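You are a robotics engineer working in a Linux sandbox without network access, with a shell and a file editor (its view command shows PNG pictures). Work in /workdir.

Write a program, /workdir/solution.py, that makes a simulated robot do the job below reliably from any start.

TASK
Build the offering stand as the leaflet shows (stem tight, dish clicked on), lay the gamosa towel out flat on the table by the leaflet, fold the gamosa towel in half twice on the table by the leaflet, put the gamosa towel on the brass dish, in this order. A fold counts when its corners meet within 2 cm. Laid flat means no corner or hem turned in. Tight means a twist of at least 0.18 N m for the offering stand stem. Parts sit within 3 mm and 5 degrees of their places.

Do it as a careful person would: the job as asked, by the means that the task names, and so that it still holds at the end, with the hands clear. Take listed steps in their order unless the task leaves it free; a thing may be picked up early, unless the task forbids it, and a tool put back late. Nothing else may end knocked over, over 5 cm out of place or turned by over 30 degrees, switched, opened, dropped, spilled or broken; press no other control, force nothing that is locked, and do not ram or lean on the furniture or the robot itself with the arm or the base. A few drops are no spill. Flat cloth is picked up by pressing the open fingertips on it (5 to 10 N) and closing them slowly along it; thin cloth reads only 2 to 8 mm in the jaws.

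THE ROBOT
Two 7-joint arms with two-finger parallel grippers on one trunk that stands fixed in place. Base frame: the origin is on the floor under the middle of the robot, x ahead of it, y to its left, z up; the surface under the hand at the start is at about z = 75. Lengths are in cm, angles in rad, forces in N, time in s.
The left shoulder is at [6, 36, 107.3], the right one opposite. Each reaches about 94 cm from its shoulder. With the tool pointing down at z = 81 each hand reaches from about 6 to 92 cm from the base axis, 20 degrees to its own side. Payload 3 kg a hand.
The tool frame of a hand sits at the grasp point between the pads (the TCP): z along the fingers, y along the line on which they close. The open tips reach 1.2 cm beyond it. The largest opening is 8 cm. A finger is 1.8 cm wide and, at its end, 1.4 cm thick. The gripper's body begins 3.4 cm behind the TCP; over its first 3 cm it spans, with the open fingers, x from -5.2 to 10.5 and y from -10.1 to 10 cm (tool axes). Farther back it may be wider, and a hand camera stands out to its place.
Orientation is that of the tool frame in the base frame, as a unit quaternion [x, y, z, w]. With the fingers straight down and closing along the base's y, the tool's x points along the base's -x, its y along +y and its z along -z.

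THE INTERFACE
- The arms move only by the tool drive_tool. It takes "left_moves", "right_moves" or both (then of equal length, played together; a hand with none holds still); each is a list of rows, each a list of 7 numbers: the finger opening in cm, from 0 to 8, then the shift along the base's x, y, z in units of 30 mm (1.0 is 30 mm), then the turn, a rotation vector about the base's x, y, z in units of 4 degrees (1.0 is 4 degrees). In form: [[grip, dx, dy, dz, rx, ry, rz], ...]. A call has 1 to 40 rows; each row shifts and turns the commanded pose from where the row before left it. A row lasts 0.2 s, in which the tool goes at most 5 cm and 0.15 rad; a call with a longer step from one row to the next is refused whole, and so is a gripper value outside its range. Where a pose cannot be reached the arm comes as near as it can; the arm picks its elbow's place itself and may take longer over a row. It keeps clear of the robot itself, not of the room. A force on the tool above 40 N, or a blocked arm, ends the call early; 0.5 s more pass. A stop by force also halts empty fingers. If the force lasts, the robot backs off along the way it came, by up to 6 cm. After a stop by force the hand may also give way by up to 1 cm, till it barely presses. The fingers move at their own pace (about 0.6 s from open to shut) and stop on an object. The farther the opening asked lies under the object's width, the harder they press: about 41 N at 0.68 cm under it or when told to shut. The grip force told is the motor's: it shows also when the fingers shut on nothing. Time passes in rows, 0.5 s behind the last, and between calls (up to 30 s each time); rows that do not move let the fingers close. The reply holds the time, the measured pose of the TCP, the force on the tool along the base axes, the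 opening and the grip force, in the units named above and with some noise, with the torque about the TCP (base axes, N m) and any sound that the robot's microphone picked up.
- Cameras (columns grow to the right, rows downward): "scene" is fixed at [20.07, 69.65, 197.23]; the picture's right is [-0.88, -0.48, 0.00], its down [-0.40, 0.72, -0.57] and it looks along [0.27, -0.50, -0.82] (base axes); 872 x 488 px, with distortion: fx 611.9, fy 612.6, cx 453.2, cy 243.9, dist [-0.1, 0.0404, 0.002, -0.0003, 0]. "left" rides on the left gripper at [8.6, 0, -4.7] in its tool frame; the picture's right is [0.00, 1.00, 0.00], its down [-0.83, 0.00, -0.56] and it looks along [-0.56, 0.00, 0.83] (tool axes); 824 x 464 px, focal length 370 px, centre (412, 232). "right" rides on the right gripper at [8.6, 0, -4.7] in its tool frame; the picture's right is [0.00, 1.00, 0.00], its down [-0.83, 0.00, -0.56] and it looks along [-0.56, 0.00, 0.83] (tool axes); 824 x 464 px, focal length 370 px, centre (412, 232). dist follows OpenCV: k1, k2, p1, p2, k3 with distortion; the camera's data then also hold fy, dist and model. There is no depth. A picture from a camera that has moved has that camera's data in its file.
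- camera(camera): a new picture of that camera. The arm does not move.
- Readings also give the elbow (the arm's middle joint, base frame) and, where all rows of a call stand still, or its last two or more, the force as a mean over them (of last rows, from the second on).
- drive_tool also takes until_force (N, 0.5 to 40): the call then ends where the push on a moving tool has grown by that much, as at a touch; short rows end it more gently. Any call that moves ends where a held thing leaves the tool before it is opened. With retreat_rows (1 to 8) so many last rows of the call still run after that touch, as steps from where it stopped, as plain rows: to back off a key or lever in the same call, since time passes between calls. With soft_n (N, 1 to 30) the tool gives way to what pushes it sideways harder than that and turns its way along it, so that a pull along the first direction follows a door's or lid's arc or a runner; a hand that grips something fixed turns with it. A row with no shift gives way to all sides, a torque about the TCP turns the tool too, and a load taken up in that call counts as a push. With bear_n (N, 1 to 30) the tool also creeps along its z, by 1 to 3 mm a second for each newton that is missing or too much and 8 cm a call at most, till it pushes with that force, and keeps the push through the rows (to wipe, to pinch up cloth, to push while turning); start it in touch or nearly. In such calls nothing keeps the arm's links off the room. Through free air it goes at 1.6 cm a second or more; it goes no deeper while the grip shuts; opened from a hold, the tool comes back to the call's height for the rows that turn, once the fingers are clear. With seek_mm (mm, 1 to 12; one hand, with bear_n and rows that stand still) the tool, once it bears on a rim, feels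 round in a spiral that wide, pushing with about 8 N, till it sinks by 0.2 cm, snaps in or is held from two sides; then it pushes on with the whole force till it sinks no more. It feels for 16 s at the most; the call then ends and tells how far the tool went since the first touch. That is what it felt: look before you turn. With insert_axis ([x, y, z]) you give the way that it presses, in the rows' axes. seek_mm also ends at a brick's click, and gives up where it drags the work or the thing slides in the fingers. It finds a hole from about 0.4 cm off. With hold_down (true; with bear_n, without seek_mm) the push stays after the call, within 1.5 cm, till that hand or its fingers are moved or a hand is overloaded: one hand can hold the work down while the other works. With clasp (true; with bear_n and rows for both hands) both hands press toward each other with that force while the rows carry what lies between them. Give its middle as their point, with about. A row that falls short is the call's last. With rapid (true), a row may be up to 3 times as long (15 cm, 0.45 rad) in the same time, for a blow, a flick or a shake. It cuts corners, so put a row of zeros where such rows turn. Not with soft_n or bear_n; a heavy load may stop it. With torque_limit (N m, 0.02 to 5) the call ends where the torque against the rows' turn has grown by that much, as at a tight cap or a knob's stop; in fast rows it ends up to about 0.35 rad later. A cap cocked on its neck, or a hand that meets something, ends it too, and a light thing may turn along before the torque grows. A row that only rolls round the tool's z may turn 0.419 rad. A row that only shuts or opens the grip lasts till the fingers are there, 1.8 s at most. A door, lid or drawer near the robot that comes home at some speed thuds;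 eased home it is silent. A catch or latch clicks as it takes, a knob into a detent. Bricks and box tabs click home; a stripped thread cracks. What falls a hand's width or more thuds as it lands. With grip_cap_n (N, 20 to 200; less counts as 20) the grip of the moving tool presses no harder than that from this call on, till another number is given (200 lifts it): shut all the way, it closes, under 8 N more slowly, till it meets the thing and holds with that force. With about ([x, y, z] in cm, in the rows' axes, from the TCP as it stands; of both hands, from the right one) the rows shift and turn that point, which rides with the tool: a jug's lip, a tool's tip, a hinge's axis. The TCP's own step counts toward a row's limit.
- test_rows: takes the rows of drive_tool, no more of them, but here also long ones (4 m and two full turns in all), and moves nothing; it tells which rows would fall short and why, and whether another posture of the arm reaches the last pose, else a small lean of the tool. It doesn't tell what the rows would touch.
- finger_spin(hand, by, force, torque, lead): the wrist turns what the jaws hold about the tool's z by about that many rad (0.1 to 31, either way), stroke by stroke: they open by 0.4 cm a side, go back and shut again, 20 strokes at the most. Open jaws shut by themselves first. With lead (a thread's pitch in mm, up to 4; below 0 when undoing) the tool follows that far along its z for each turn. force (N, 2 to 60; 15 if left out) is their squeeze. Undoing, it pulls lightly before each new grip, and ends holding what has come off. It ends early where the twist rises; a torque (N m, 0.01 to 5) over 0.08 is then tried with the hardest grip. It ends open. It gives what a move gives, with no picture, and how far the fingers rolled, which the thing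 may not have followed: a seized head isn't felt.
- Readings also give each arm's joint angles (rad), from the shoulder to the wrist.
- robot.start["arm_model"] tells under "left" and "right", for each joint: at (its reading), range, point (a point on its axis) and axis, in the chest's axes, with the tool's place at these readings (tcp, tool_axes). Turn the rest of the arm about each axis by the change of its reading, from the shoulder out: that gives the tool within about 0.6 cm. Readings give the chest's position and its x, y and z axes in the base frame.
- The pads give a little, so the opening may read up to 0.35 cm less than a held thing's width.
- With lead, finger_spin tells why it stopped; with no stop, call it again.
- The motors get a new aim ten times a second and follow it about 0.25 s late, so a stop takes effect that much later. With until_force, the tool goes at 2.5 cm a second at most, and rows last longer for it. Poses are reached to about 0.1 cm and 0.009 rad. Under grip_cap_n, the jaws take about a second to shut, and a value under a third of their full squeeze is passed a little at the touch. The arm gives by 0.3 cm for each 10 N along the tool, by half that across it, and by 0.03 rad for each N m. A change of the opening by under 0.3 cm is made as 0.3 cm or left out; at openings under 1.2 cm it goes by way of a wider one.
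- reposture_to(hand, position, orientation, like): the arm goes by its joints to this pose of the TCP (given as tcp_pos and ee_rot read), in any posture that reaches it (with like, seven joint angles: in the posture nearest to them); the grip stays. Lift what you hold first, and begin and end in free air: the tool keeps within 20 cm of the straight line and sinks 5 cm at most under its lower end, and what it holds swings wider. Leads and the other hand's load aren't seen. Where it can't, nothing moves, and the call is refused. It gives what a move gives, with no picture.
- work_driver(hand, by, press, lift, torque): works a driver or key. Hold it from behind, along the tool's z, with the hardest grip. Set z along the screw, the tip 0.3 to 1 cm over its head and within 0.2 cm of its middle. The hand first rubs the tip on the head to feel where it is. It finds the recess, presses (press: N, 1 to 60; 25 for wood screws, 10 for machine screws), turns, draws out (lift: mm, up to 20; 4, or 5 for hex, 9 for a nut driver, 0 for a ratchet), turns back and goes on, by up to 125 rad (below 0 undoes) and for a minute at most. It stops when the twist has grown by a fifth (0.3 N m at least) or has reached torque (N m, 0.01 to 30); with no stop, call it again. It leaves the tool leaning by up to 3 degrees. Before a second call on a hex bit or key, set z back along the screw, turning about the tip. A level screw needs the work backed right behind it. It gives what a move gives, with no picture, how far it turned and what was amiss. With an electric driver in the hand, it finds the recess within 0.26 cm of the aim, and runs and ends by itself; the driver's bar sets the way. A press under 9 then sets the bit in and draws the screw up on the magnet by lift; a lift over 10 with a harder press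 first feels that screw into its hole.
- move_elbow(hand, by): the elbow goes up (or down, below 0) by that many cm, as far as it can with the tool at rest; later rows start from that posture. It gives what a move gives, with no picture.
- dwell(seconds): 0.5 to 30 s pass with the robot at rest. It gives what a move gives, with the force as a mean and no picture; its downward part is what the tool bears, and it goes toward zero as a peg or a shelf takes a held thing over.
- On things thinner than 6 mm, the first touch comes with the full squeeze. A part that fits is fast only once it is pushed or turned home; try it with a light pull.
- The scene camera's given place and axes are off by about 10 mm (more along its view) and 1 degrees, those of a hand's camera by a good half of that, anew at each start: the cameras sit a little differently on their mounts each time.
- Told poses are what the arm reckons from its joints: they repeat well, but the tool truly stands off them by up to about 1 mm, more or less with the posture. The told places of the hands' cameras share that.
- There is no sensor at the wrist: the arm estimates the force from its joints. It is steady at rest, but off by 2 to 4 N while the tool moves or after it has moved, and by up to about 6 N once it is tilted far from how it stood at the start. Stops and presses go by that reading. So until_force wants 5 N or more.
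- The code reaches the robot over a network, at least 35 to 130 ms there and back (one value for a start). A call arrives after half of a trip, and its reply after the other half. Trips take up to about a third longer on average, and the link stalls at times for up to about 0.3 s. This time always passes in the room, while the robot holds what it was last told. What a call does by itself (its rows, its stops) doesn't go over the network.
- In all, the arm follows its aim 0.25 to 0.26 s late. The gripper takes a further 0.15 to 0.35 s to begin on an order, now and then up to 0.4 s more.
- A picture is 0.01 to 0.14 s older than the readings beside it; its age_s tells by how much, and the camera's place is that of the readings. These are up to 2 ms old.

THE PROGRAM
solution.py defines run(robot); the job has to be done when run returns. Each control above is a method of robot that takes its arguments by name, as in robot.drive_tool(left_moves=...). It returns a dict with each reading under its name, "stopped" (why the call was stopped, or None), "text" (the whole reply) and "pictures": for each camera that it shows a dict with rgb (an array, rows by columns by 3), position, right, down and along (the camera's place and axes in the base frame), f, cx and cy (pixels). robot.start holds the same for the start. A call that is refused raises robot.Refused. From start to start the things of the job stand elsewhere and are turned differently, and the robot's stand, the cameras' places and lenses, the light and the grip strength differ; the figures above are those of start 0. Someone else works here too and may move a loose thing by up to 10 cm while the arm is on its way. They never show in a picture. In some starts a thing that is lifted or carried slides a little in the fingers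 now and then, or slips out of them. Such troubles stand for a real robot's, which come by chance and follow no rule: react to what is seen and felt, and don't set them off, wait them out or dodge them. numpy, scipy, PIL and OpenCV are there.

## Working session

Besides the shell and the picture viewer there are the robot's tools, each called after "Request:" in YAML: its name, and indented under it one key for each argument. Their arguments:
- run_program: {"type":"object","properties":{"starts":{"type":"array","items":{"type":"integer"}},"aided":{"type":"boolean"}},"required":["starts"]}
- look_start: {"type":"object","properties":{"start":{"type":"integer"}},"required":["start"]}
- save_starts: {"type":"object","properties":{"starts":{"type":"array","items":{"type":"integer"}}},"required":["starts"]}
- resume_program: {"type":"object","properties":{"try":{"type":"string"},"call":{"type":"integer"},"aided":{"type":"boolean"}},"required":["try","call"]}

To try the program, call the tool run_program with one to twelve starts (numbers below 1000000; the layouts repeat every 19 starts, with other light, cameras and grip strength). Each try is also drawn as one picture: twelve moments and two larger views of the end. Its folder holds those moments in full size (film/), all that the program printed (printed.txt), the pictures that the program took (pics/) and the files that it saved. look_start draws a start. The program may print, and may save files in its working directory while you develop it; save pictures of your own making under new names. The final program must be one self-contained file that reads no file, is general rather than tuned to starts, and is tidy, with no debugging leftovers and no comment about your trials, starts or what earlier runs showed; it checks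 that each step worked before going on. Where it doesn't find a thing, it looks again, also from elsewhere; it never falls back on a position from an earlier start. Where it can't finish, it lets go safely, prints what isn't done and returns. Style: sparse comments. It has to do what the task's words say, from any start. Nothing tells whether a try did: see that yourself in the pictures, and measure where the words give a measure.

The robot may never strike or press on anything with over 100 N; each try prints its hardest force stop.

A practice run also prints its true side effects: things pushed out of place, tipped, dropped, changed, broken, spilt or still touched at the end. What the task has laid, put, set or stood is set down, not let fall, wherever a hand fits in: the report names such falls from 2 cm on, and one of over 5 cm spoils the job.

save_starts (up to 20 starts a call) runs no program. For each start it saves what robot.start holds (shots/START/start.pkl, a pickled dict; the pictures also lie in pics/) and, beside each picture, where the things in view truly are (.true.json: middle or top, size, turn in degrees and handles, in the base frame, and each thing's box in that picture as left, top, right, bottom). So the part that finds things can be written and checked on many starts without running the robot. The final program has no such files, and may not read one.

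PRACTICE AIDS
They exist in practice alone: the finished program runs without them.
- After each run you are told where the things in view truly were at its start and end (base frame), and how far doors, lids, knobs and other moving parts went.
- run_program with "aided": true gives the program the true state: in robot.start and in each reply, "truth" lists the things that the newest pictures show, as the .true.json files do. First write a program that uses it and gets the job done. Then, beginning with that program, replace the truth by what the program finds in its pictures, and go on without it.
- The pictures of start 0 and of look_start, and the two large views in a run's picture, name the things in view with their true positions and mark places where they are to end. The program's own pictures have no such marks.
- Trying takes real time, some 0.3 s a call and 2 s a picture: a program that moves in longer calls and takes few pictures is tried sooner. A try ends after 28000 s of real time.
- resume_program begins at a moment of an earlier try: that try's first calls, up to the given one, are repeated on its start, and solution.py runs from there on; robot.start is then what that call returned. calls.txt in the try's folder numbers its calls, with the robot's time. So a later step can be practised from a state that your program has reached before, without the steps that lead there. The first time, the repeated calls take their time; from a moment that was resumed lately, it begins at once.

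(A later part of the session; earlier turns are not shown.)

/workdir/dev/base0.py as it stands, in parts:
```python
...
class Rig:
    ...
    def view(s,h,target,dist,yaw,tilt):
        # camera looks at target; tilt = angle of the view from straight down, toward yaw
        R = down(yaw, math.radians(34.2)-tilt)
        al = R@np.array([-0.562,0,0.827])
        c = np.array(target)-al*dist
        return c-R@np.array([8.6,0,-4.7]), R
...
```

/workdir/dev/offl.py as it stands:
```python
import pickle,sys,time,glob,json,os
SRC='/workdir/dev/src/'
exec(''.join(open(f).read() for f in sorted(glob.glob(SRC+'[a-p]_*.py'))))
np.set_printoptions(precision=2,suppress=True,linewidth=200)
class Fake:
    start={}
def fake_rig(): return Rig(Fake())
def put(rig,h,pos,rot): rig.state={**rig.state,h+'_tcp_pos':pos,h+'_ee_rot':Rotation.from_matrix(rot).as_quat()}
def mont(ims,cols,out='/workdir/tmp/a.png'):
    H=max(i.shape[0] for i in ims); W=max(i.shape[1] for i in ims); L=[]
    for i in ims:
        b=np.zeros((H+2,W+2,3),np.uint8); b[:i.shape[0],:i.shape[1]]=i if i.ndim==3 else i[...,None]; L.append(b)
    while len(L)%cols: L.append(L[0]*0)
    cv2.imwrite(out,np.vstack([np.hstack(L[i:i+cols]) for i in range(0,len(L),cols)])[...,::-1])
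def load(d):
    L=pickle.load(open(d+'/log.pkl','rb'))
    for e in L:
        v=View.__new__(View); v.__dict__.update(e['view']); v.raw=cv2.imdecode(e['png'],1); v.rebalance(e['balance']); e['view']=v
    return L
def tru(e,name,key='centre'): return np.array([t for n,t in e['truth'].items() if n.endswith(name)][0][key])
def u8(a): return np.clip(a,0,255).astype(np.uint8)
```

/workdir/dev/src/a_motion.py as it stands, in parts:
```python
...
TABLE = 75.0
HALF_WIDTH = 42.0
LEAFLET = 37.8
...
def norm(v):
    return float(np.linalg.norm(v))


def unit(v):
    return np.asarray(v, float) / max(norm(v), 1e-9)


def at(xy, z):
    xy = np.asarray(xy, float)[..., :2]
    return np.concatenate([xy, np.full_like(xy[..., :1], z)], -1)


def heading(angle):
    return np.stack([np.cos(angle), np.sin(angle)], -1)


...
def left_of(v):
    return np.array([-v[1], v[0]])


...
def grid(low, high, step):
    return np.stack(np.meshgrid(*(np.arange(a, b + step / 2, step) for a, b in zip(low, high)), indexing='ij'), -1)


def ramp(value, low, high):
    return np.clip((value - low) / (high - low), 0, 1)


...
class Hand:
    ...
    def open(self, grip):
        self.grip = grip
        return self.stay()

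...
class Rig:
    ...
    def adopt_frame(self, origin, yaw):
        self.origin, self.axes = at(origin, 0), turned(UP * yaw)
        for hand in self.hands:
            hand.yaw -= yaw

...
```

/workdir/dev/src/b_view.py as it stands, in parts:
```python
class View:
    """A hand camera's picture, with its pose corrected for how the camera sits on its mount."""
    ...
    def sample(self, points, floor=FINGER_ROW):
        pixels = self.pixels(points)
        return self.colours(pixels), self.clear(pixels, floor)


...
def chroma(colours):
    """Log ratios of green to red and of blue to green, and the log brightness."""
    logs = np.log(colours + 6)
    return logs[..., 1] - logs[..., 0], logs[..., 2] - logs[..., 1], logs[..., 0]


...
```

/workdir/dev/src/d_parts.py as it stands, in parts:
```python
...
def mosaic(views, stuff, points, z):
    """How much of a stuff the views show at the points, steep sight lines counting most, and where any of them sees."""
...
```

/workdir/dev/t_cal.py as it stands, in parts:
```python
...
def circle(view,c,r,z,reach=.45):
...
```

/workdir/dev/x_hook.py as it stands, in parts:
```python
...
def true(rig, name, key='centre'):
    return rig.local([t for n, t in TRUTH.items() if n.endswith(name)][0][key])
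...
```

View /workdir/tmp/a.png

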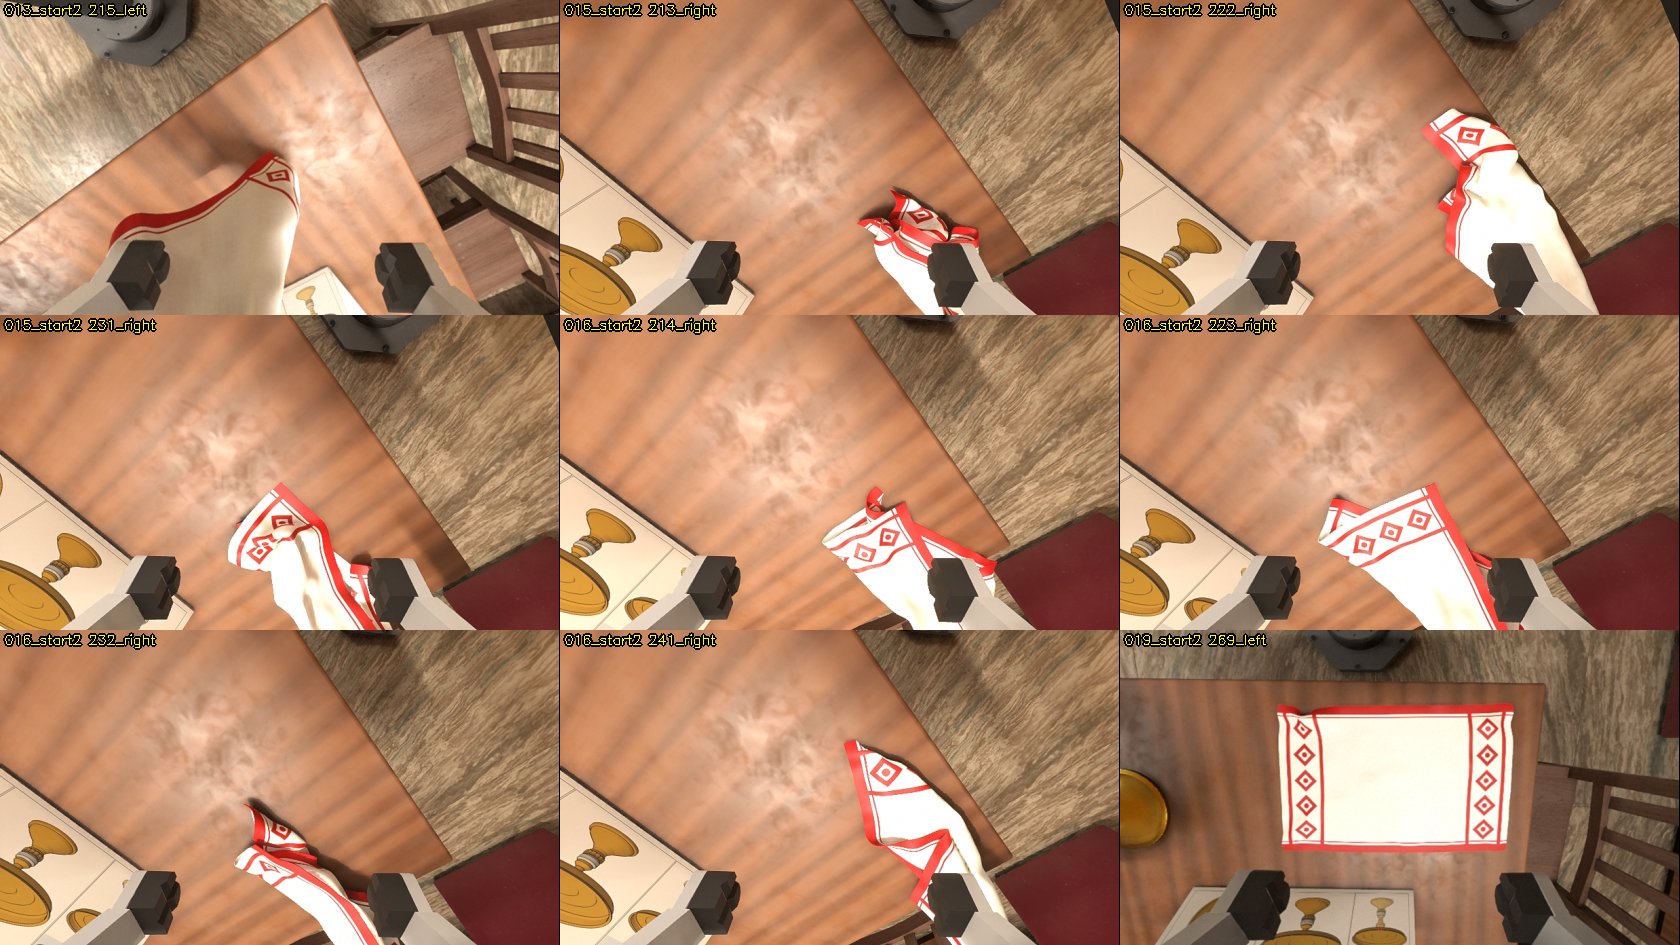

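View /workdir/tmp/b.png

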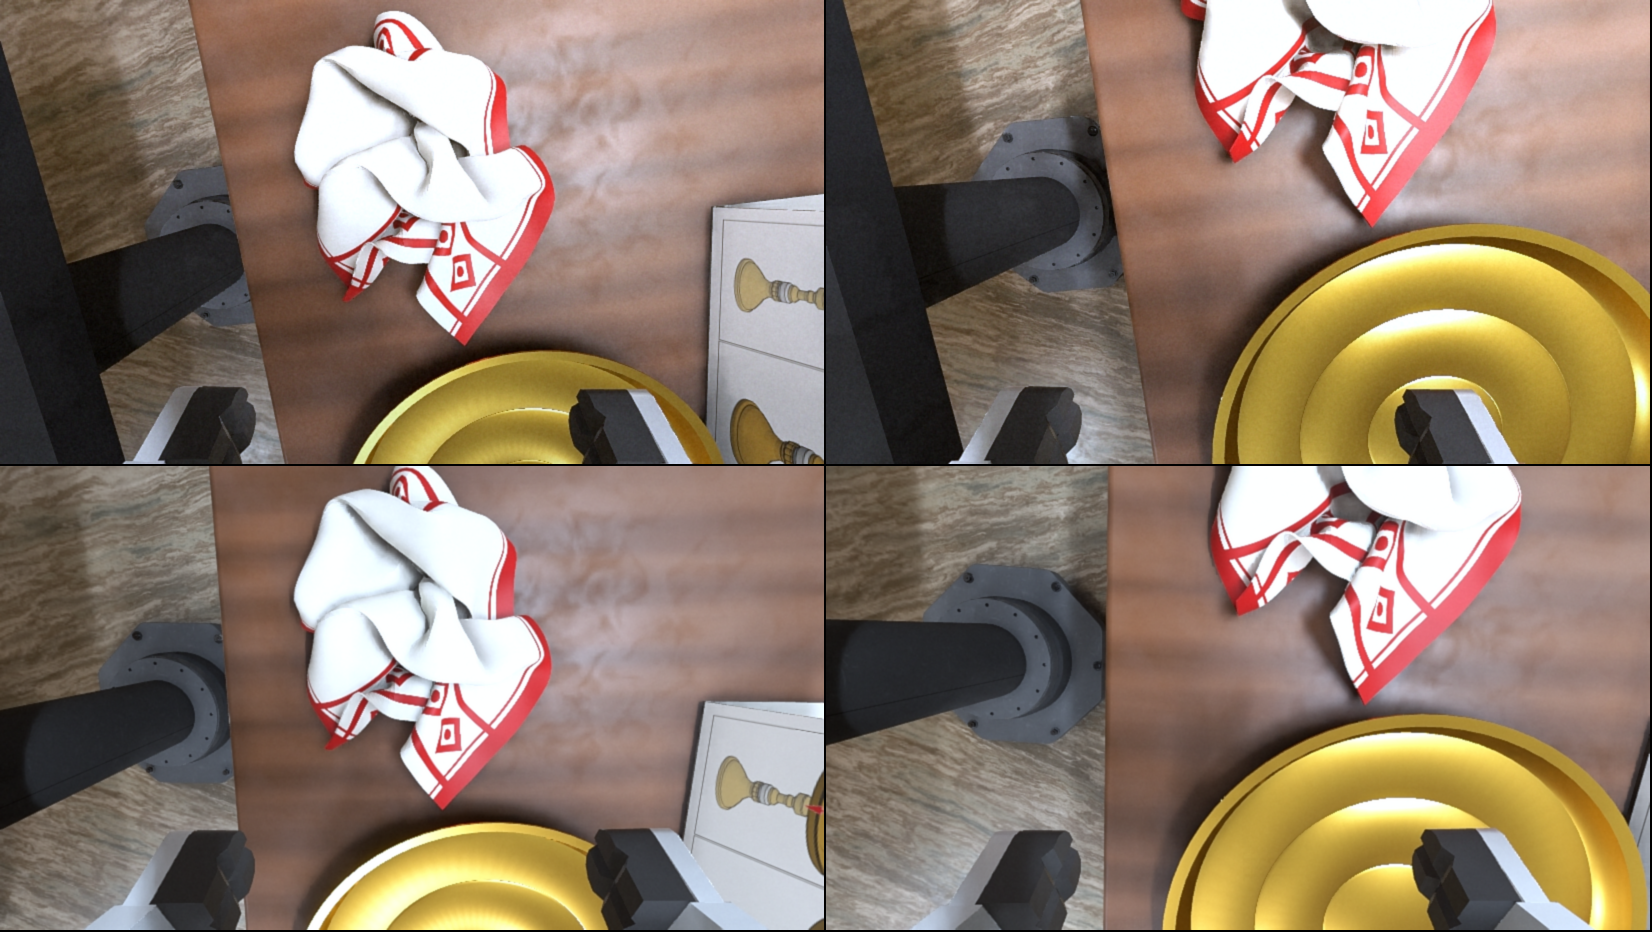

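```bash
cd /workdir/dev
cat > t_pat.py <<'E'
exec(open('offl.py').read())
im=cv2.imread('../runs/019_start2/pics/269_left.png')[...,::-1]; j=json.load(open('../runs/019_start2/pics/269_left.json')); print(j)
rig=fake_rig(); p=dict(j); p['rgb']=im
for k in p: print(k,end=' ')
v=View(p,rig.left)
pts=grid((44,-6),(76,42),0.04); c,_=v.sample(at(pts,75.1)); c=u8(c).copy()
for i in range(0,33):
    cv2.line(c,(0,i*25),(12 if i%5 else 30,i*25),(0,0,255))
for i in range(0,49):
    cv2.line(c,(i*25,0),(i*25,12 if i%5 else 30),(0,0,255))
mont([c],1)
g=chroma(v.sample(at(pts,75.1))[0])[0]
def edges(p,x0,th=-.6):
    i=np.nonzero(np.diff((p<th).astype(int)))[0]; return (x0+(i+.5)*.04).round(2)
print('across',edges(g[:,550:650].mean(1),44))
for x in (52,55,57,59.5,62,64.5,69): print('along',x,edges(g[int((x-44)/.04)],-6))
print('diamonds',edges(g[:,int((1.2+6)/.04)],44))
E
python3 t_pat.py
```

```text
{'position': [52.29, 17.92, 119.39], 'right': [-0.0015, 1.0, -0.0015], 'down': [0.9838, 0.0018, 0.1792], 'along': [0.1792, -0.0011, -0.9839], 'f': 370.4, 'cx': 412.0, 'cy': 232.0, 'age_s': 0.035}
position right down along f cx cy age_s rgb across [46.1  47.62 71.5  72.78]
along 52 [-1.74 -1.22  3.86  4.3  30.02 30.46 35.7  36.18]
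along 55 [-1.9  -1.42 -0.18  0.42  2.06  2.7   3.9   4.34 30.1  30.62 31.78 32.42 34.06 34.62 35.86 36.34]
along 57 [-1.94 -1.46  3.86  4.3  30.26 30.66 35.94 36.42]
along 59.5 [-2.02 -1.54 -0.42  0.14  1.02  1.26  2.14  2.7   3.82  4.3  30.22 30.62 31.78 32.34 34.22 34.82 36.02 36.46]
along 62 [-2.1  -1.66  0.86  1.18  3.78  4.22 30.14 30.58 33.06 33.5  36.02 36.46]
along 64.5 [-2.18 -1.66 -0.14  0.42  1.46  2.1   3.58  4.02 30.14 30.58 32.3  32.82 33.78 34.3  36.02 36.5 ]
along 69 [-2.66 -2.18 -0.58  0.06  1.18  1.7   3.34  3.78 30.22 30.62 32.34 32.82 33.86 34.38 36.1  36.5 ]
diamonds [47.22 47.9  49.94 50.42 51.14 51.7  52.82 53.46 54.22 54.94 55.74 56.42 57.34 58.02 58.82 59.5  60.3  60.9  62.02 62.62 63.46 64.02 64.74 65.34 67.02 67.5  68.98 69.46 71.1  72.5 ]
```

View /workdir/tmp/a.png

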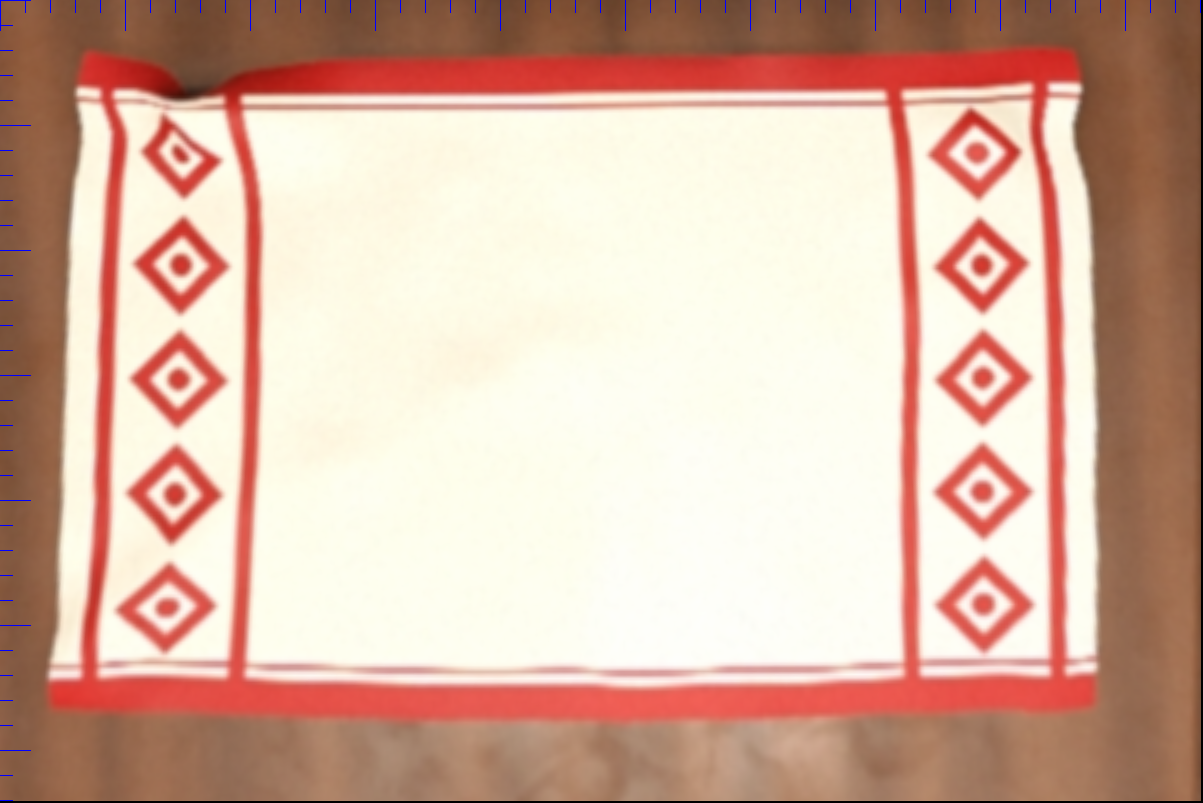

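```bash
cd /workdir/dev; grep -o '"name": "gamosa towel"[^}]*' ../shots/0/pics/*scene*.true.json | head -2; python3 -c "
import json,glob
t=json.load(open(glob.glob('/workdir/shots/0/pics/*scene*.true.json')[0])); t=t if isinstance(t,list) else t['things']
print([x for x in t if 'towel' in x['name']])"; cat > t_cl2.py <<'E'
exec(open('offl.py').read())
ims=[]
for d in (100,101,102,103,104,105,106,108,110,114):
    e=[e for e in load('../runs/048_start%d'%d) if e.get('tag')=='towel'][0]; v=e['view']
    pts=grid((0,8),(38,42),0.125); c,ok=v.sample(at(pts,75.1)); g,b,l=chroma(c)
    ims+=[u8(c)*ok[...,None], u8((g+1)*200), u8((b+.6)*330)]
    tab=g[200:290,30:260]; print(d,'table g',np.percentile(tab,[1,50,99,100]),'b',np.percentile(b[200:290,30:260],[1,50,99]),'R',np.percentile(c[200:290,30:260,0],[1,50,99,100]),'white',np.percentile(c[80:140,120:190,0],[5,50]),np.percentile(g[80:140,120:190],[5,50,95]),'red',np.percentile(g,[.5,2]))
mont(ims,6)
E
python3 t_cl2.py
```

```text
"name": "gamosa towel", "centre": [67.5, 26.8, 76.9], "corners": [[59.3, 21.9, 75.5], [70.0, 12.1, 76.1], [77.6, 24.8, 76.0], [66.1, 37.3, 76.1]], "top_z": 81.8, "own_corners": [[61.2, 30.7, 76.1], [61.1, 17.8, 78.3], [70.0, 12.1, 76.1], [73.4, 31.9, 75.1]], "lies_open": 0.28, "box": [303, 271, 392, 369]
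[{'name': 'gamosa towel', 'centre': [67.5, 26.8, 76.9], 'corners': [[59.3, 21.9, 75.5], [70.0, 12.1, 76.1], [77.6, 24.8, 76.0], [66.1, 37.3, 76.1]], 'top_z': 81.8, 'own_corners': [[61.2, 30.7, 76.1], [61.1, 17.8, 78.3], [70.0, 12.1, 76.1], [73.4, 31.9, 75.1]], 'lies_open': 0.28, 'box': [303, 271, 392, 369]}]
100 table g [-0.26 -0.15 -0.07 -0.02] b [-0.12 -0.05  0.03] R [141.33 185.96 217.36 252.73] white [139.42 251.15] [-0.03  0.01  0.03] red [-1.34 -0.97]
101 table g [-0.24 -0.16 -0.07 -0.01] b [-0.09 -0.03  0.05] R [133.04 158.85 189.61 254.6 ] white [111.96 244.29] [0.   0.03 0.06] red [-1.26 -0.94]
102 table g [-0.24 -0.17 -0.08 -0.03] b [-0.13 -0.07  0.01] R [142.19 180.72 208.6  254.13] white [138.81 254.53] [-0.02  0.    0.03] red [-1.2  -0.89]
103 table g [-0.23 -0.17 -0.08 -0.06] b [-0.15 -0.08  0.  ] R [153.46 181.54 218.26 244.1 ] white [132.01 254.15] [-0.03  0.    0.04] red [-1.3  -0.97]
104 table g [-0.24 -0.16 -0.07 -0.04] b [-0.12 -0.06  0.03] R [107.13 132.69 157.03 217.8 ] white [ 91.86 200.24] [-0.    0.05  0.07] red [-1.34 -0.98]
105 table g [-0.23 -0.17 -0.06  0.04] b [-0.14 -0.08  0.01] R [115.47 170.44 203.26 234.2 ] white [107.11 252.27] [-0.03  0.01  0.04] red [-1.34 -1.01]
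106 table g [-1.15 -0.16 -0.06  0.06] b [-0.16 -0.1   0.  ] R [132.88 166.63 225.4  254.34] white [116.82 239.63] [-0.02  0.05  0.07] red [-1.24 -0.93]
108 table g [-0.36 -0.16 -0.07  0.04] b [-0.15 -0.09  0.  ] R [101.27 154.4  186.82 243.73] white [100.25 218.24] [-0.06  0.07  0.1 ] red [-1.3  -0.94]
110 table g [-0.24 -0.16 -0.07 -0.04] b [-0.15 -0.08  0.01] R [138.85 171.67 203.6  250.38] white [111.09 247.68] [-0.02  0.02  0.05] red [-1.28 -0.93]
114 table g [-1.08 -0.15 -0.06  0.  ] b [-0.13 -0.07  0.02] R [136.43 175.39 224.82 254.73] white [138.25 253.2 ] [0.   0.01 0.05] red [-1.22 -0.92]
```

View /workdir/tmp/a.png

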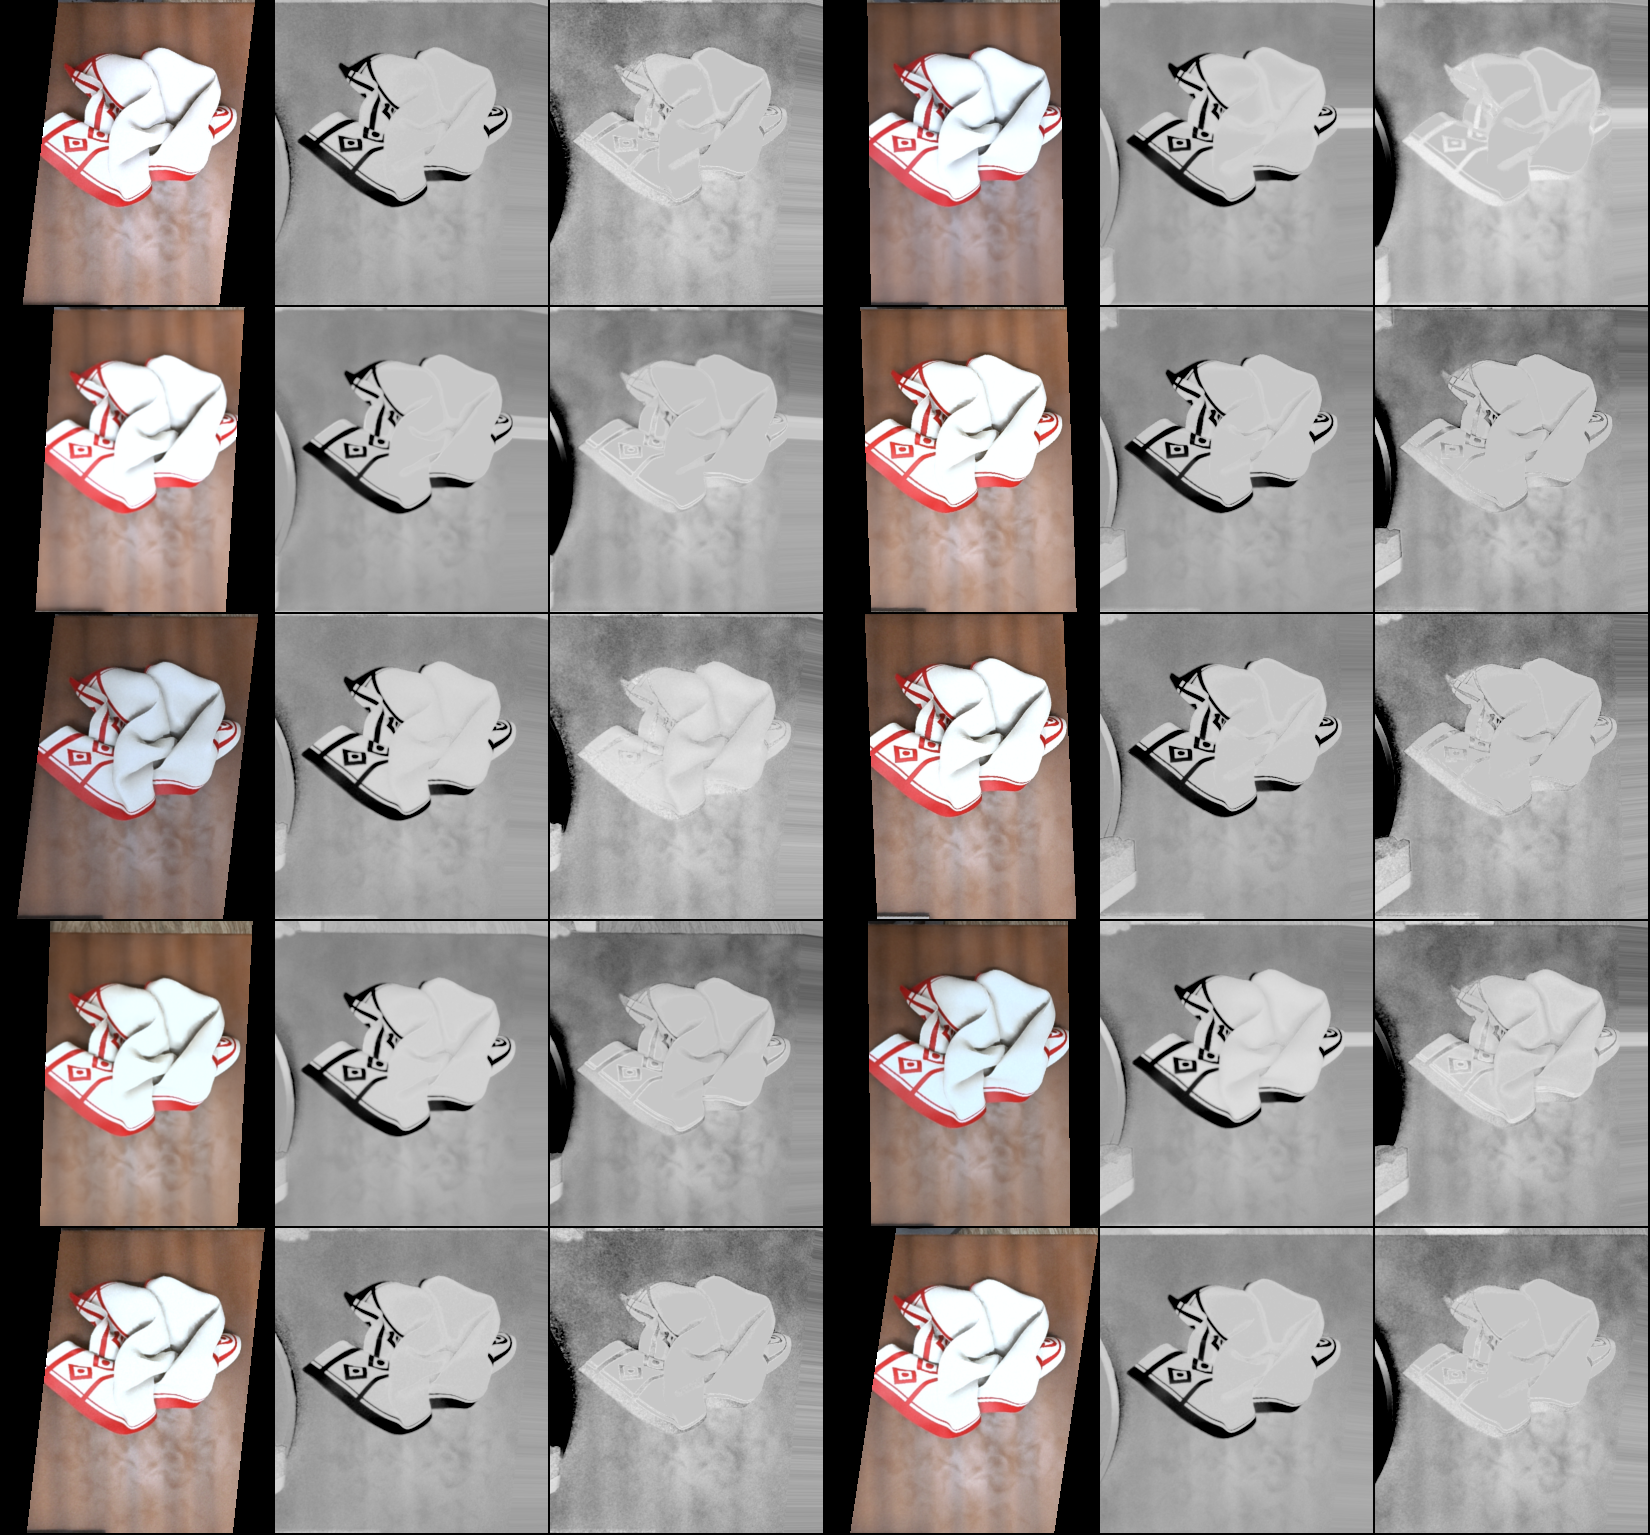

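```bash
cd /workdir/dev; cat > src/f_cloth.py <<'E'


def red(colours):
    return ramp(chroma(colours)[0], -0.42, -0.68)


def white(colours):
    green, blue, _ = chroma(colours)
    return ramp(green, -0.06, -0.02) * ramp(blue, -0.2, -0.12)


def disc(width):
    return cv2.getStructuringElement(cv2.MORPH_ELLIPSE, (2 * round(width / 2 / Sheet.STEP) + 1,) * 2)


class Corner:
    """A corner of the towel: its tip, and the directions of the red long hem and of the white end from there."""
    PRINT = [(grid(low, high, 0.2).reshape(-1, 2), is_red) for low, high, is_red in (
        ((0.3, 0.3), (1.7, 1.1), True), ((2.0, 0.3), (4.0, 1.1), True), ((1.6, 1.8), (1.6, 3.6), True),
        ((-0.9, 0.2), (-0.3, 1.4), False), ((0.2, -0.9), (3.6, -0.3), False), ((0.3, 1.9), (0.9, 3.5), False),
        ((2.3, 1.9), (3.1, 2.9), False))]

    def __init__(self, tip, hem, end, score):
        self.tip, self.hem, self.end, self.score = tip, hem, end, score
        self.inward = unit(hem + end)
        self.hem_on_left = hem @ left_of(end) > 0


class Sheet:
    """The towel from above: a map of its red print, and the outline of all cloth that hangs together with it."""
    STEP = 0.125

    def __init__(self, views, low=(0, -14), high=(LEAFLET - 0.5, HALF_WIDTH), z=TABLE + 0.1):
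        self.points = grid(low, high, self.STEP)
        self.red, self.seen = mosaic(views, red, self.points, z)
        whites = [np.where(clear, white(colours), 1) for colours, clear in (view.sample(at(self.points, z)) for view in views)]
        self.red *= self.seen
        cloth = (cv2.GaussianBlur(np.min(whites, 0).astype(np.float32) * self.seen, (0, 0), 1) > 0.5) | (self.red > 0.5)
        cloth = cv2.morphologyEx(cv2.morphologyEx(cloth.astype(np.uint8), cv2.MORPH_CLOSE, disc(0.6)), cv2.MORPH_OPEN, disc(0.5))
        _, labels = cv2.connectedComponents(cloth)
        amounts = np.bincount(labels.ravel(), (self.red * cloth).ravel()) * self.STEP ** 2
        self.mask = (labels == amounts.argmax()) & (amounts.max() > 2)
        self.cloth = self.points[self.mask]

    def amount(self, layer, points):
        index = ((points - self.points[0, 0]) / self.STEP)[..., ::-1].astype(np.float32)
        return cv2.remap(layer.astype(np.float32), index.reshape(-1, index.shape[-2], 2), None, cv2.INTER_LINEAR).reshape(index.shape[:-1])

    def refine_corner(self, tip, angle, turn):
        best = None
        for reach, twist in ((0.3, 8), (0.1, 3)):
            options = grid((-2,) * 4, (2,) * 4, 1).reshape(-1, 4) * [reach / 2, reach / 2, rad(twist) / 2, rad(twist)]
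            options += [*tip, angle, angle + turn * math.pi / 2] if best is None else best
            axes = heading(options[:, 2:])
            scores = np.prod([abs(self.amount(self.red, options[:, None, :2] + spots @ axes).mean(1) - (not is_red))
                              for spots, is_red in Corner.PRINT], 0) - 0.1 * abs((axes[:, 0] * axes[:, 1]).sum(1))
            best = options[scores.argmax()]
        return Corner(best[:2], *heading(best[2:]), float(scores.max()))

    def corners(self, least=0.4):
        """The corners that the print shows, the clearest first."""
        half = round(4.5 / self.STEP)
        shapes = list(itertools.product(np.radians(np.arange(0, 360, 10)), (1, -1)))
        best, which = np.full(self.red.shape, -9.0), np.zeros(self.red.shape, int)
        for index, (angle, turn) in enumerate(shapes):
            kernel = np.zeros((2 * half + 1,) * 2, np.float32)
            for spots, is_red in Corner.PRINT:
                cells = np.round(spots @ [heading(angle), turn * left_of(heading(angle))] / self.STEP).astype(int) + half
                np.add.at(kernel, tuple(cells.T), (1 if is_red else -1) / len(spots))
            score = cv2.filter2D(self.red, -1, kernel, borderType=cv2.BORDER_CONSTANT)
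            which[score > best] = index
            best = np.maximum(best, score)
        peaks = np.argwhere((best == cv2.dilate(best, disc(1))) & (best > 1.7))
        found = [self.refine_corner(self.points[i, j], *shapes[which[i, j]]) for i, j in peaks]
        found = sorted((corner for corner in found if corner.score > least), key=lambda corner: -corner.score)
        return [corner for i, corner in enumerate(found) if all(norm(corner.tip - other.tip) > 2 for other in found[:i])]
E
cat >> offl.py <<'E'
def draw(s,views,z=75.1,corners=None,extra=()):
    c,ok=views[0].sample(at(s.points,z)); a=u8(c*(.5+.5*ok[...,None])).copy()
    cs,_=cv2.findContours(s.mask.astype(np.uint8),cv2.RETR_LIST,cv2.CHAIN_APPROX_NONE); cv2.drawContours(a,cs,-1,(0,200,0),1)
    P=lambda p: tuple(int(round(x)) for x in ((p[:2]-s.points[0,0])/s.STEP)[::-1])
    for k in (s.corners(.2) if corners is None else corners):
        cv2.line(a,P(k.tip),P(k.tip+4*k.hem),(0,0,255),1); cv2.line(a,P(k.tip),P(k.tip+3*k.end),(0,255,255),1)
        cv2.putText(a,'%.2f%s'%(k.score,'L' if k.hem_on_left else 'R'),P(k.tip-2*k.inward),0,.45,(255,255,0),1)
    for p in extra: cv2.circle(a,P(p),2,(255,0,255),-1)
    return a
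def oldview(f):
    j=json.load(open(f.replace('.png','.json'))); j['rgb']=cv2.imread(f)[...,::-1]; rig=fake_rig(); rig.adopt_frame(np.array([42.5,0]),0)
    rig.left.balance=np.array([1,1,1.06]); return View(j,rig.left)
E
cat > t_sh.py <<'E'
exec(open('offl.py').read())
ims=[]
for d in (100,104,106,108):
    e=[e for e in load('../runs/048_start%d'%d) if e.get('tag')=='towel'][0]; t=time.time(); s=Sheet([e['view']]); ims.append(draw(s,[e['view']],extra=tru(e,'towel','own_corners'))); print(time.time()-t)
for f in ('015_start2/pics/222_right','015_start2/pics/231_right','016_start2/pics/223_right','016_start2/pics/241_right','019_start2/pics/269_left','016_start2/pics/214_right'):
    v=oldview('../runs/'+f+'.png'); ims.append(draw(Sheet([v]),[v]))
for r in ('040','046'):
    v=oldview(sorted(glob.glob('../runs/%s_start2/pics/*left.png'%r))[-1]); ims.append(draw(Sheet([v]),[v]))
mont(ims,4)
E
python3 t_sh.py
```

```text
0.6738805770874023
0.6263651847839355
0.7313385009765625
0.6977534294128418
```

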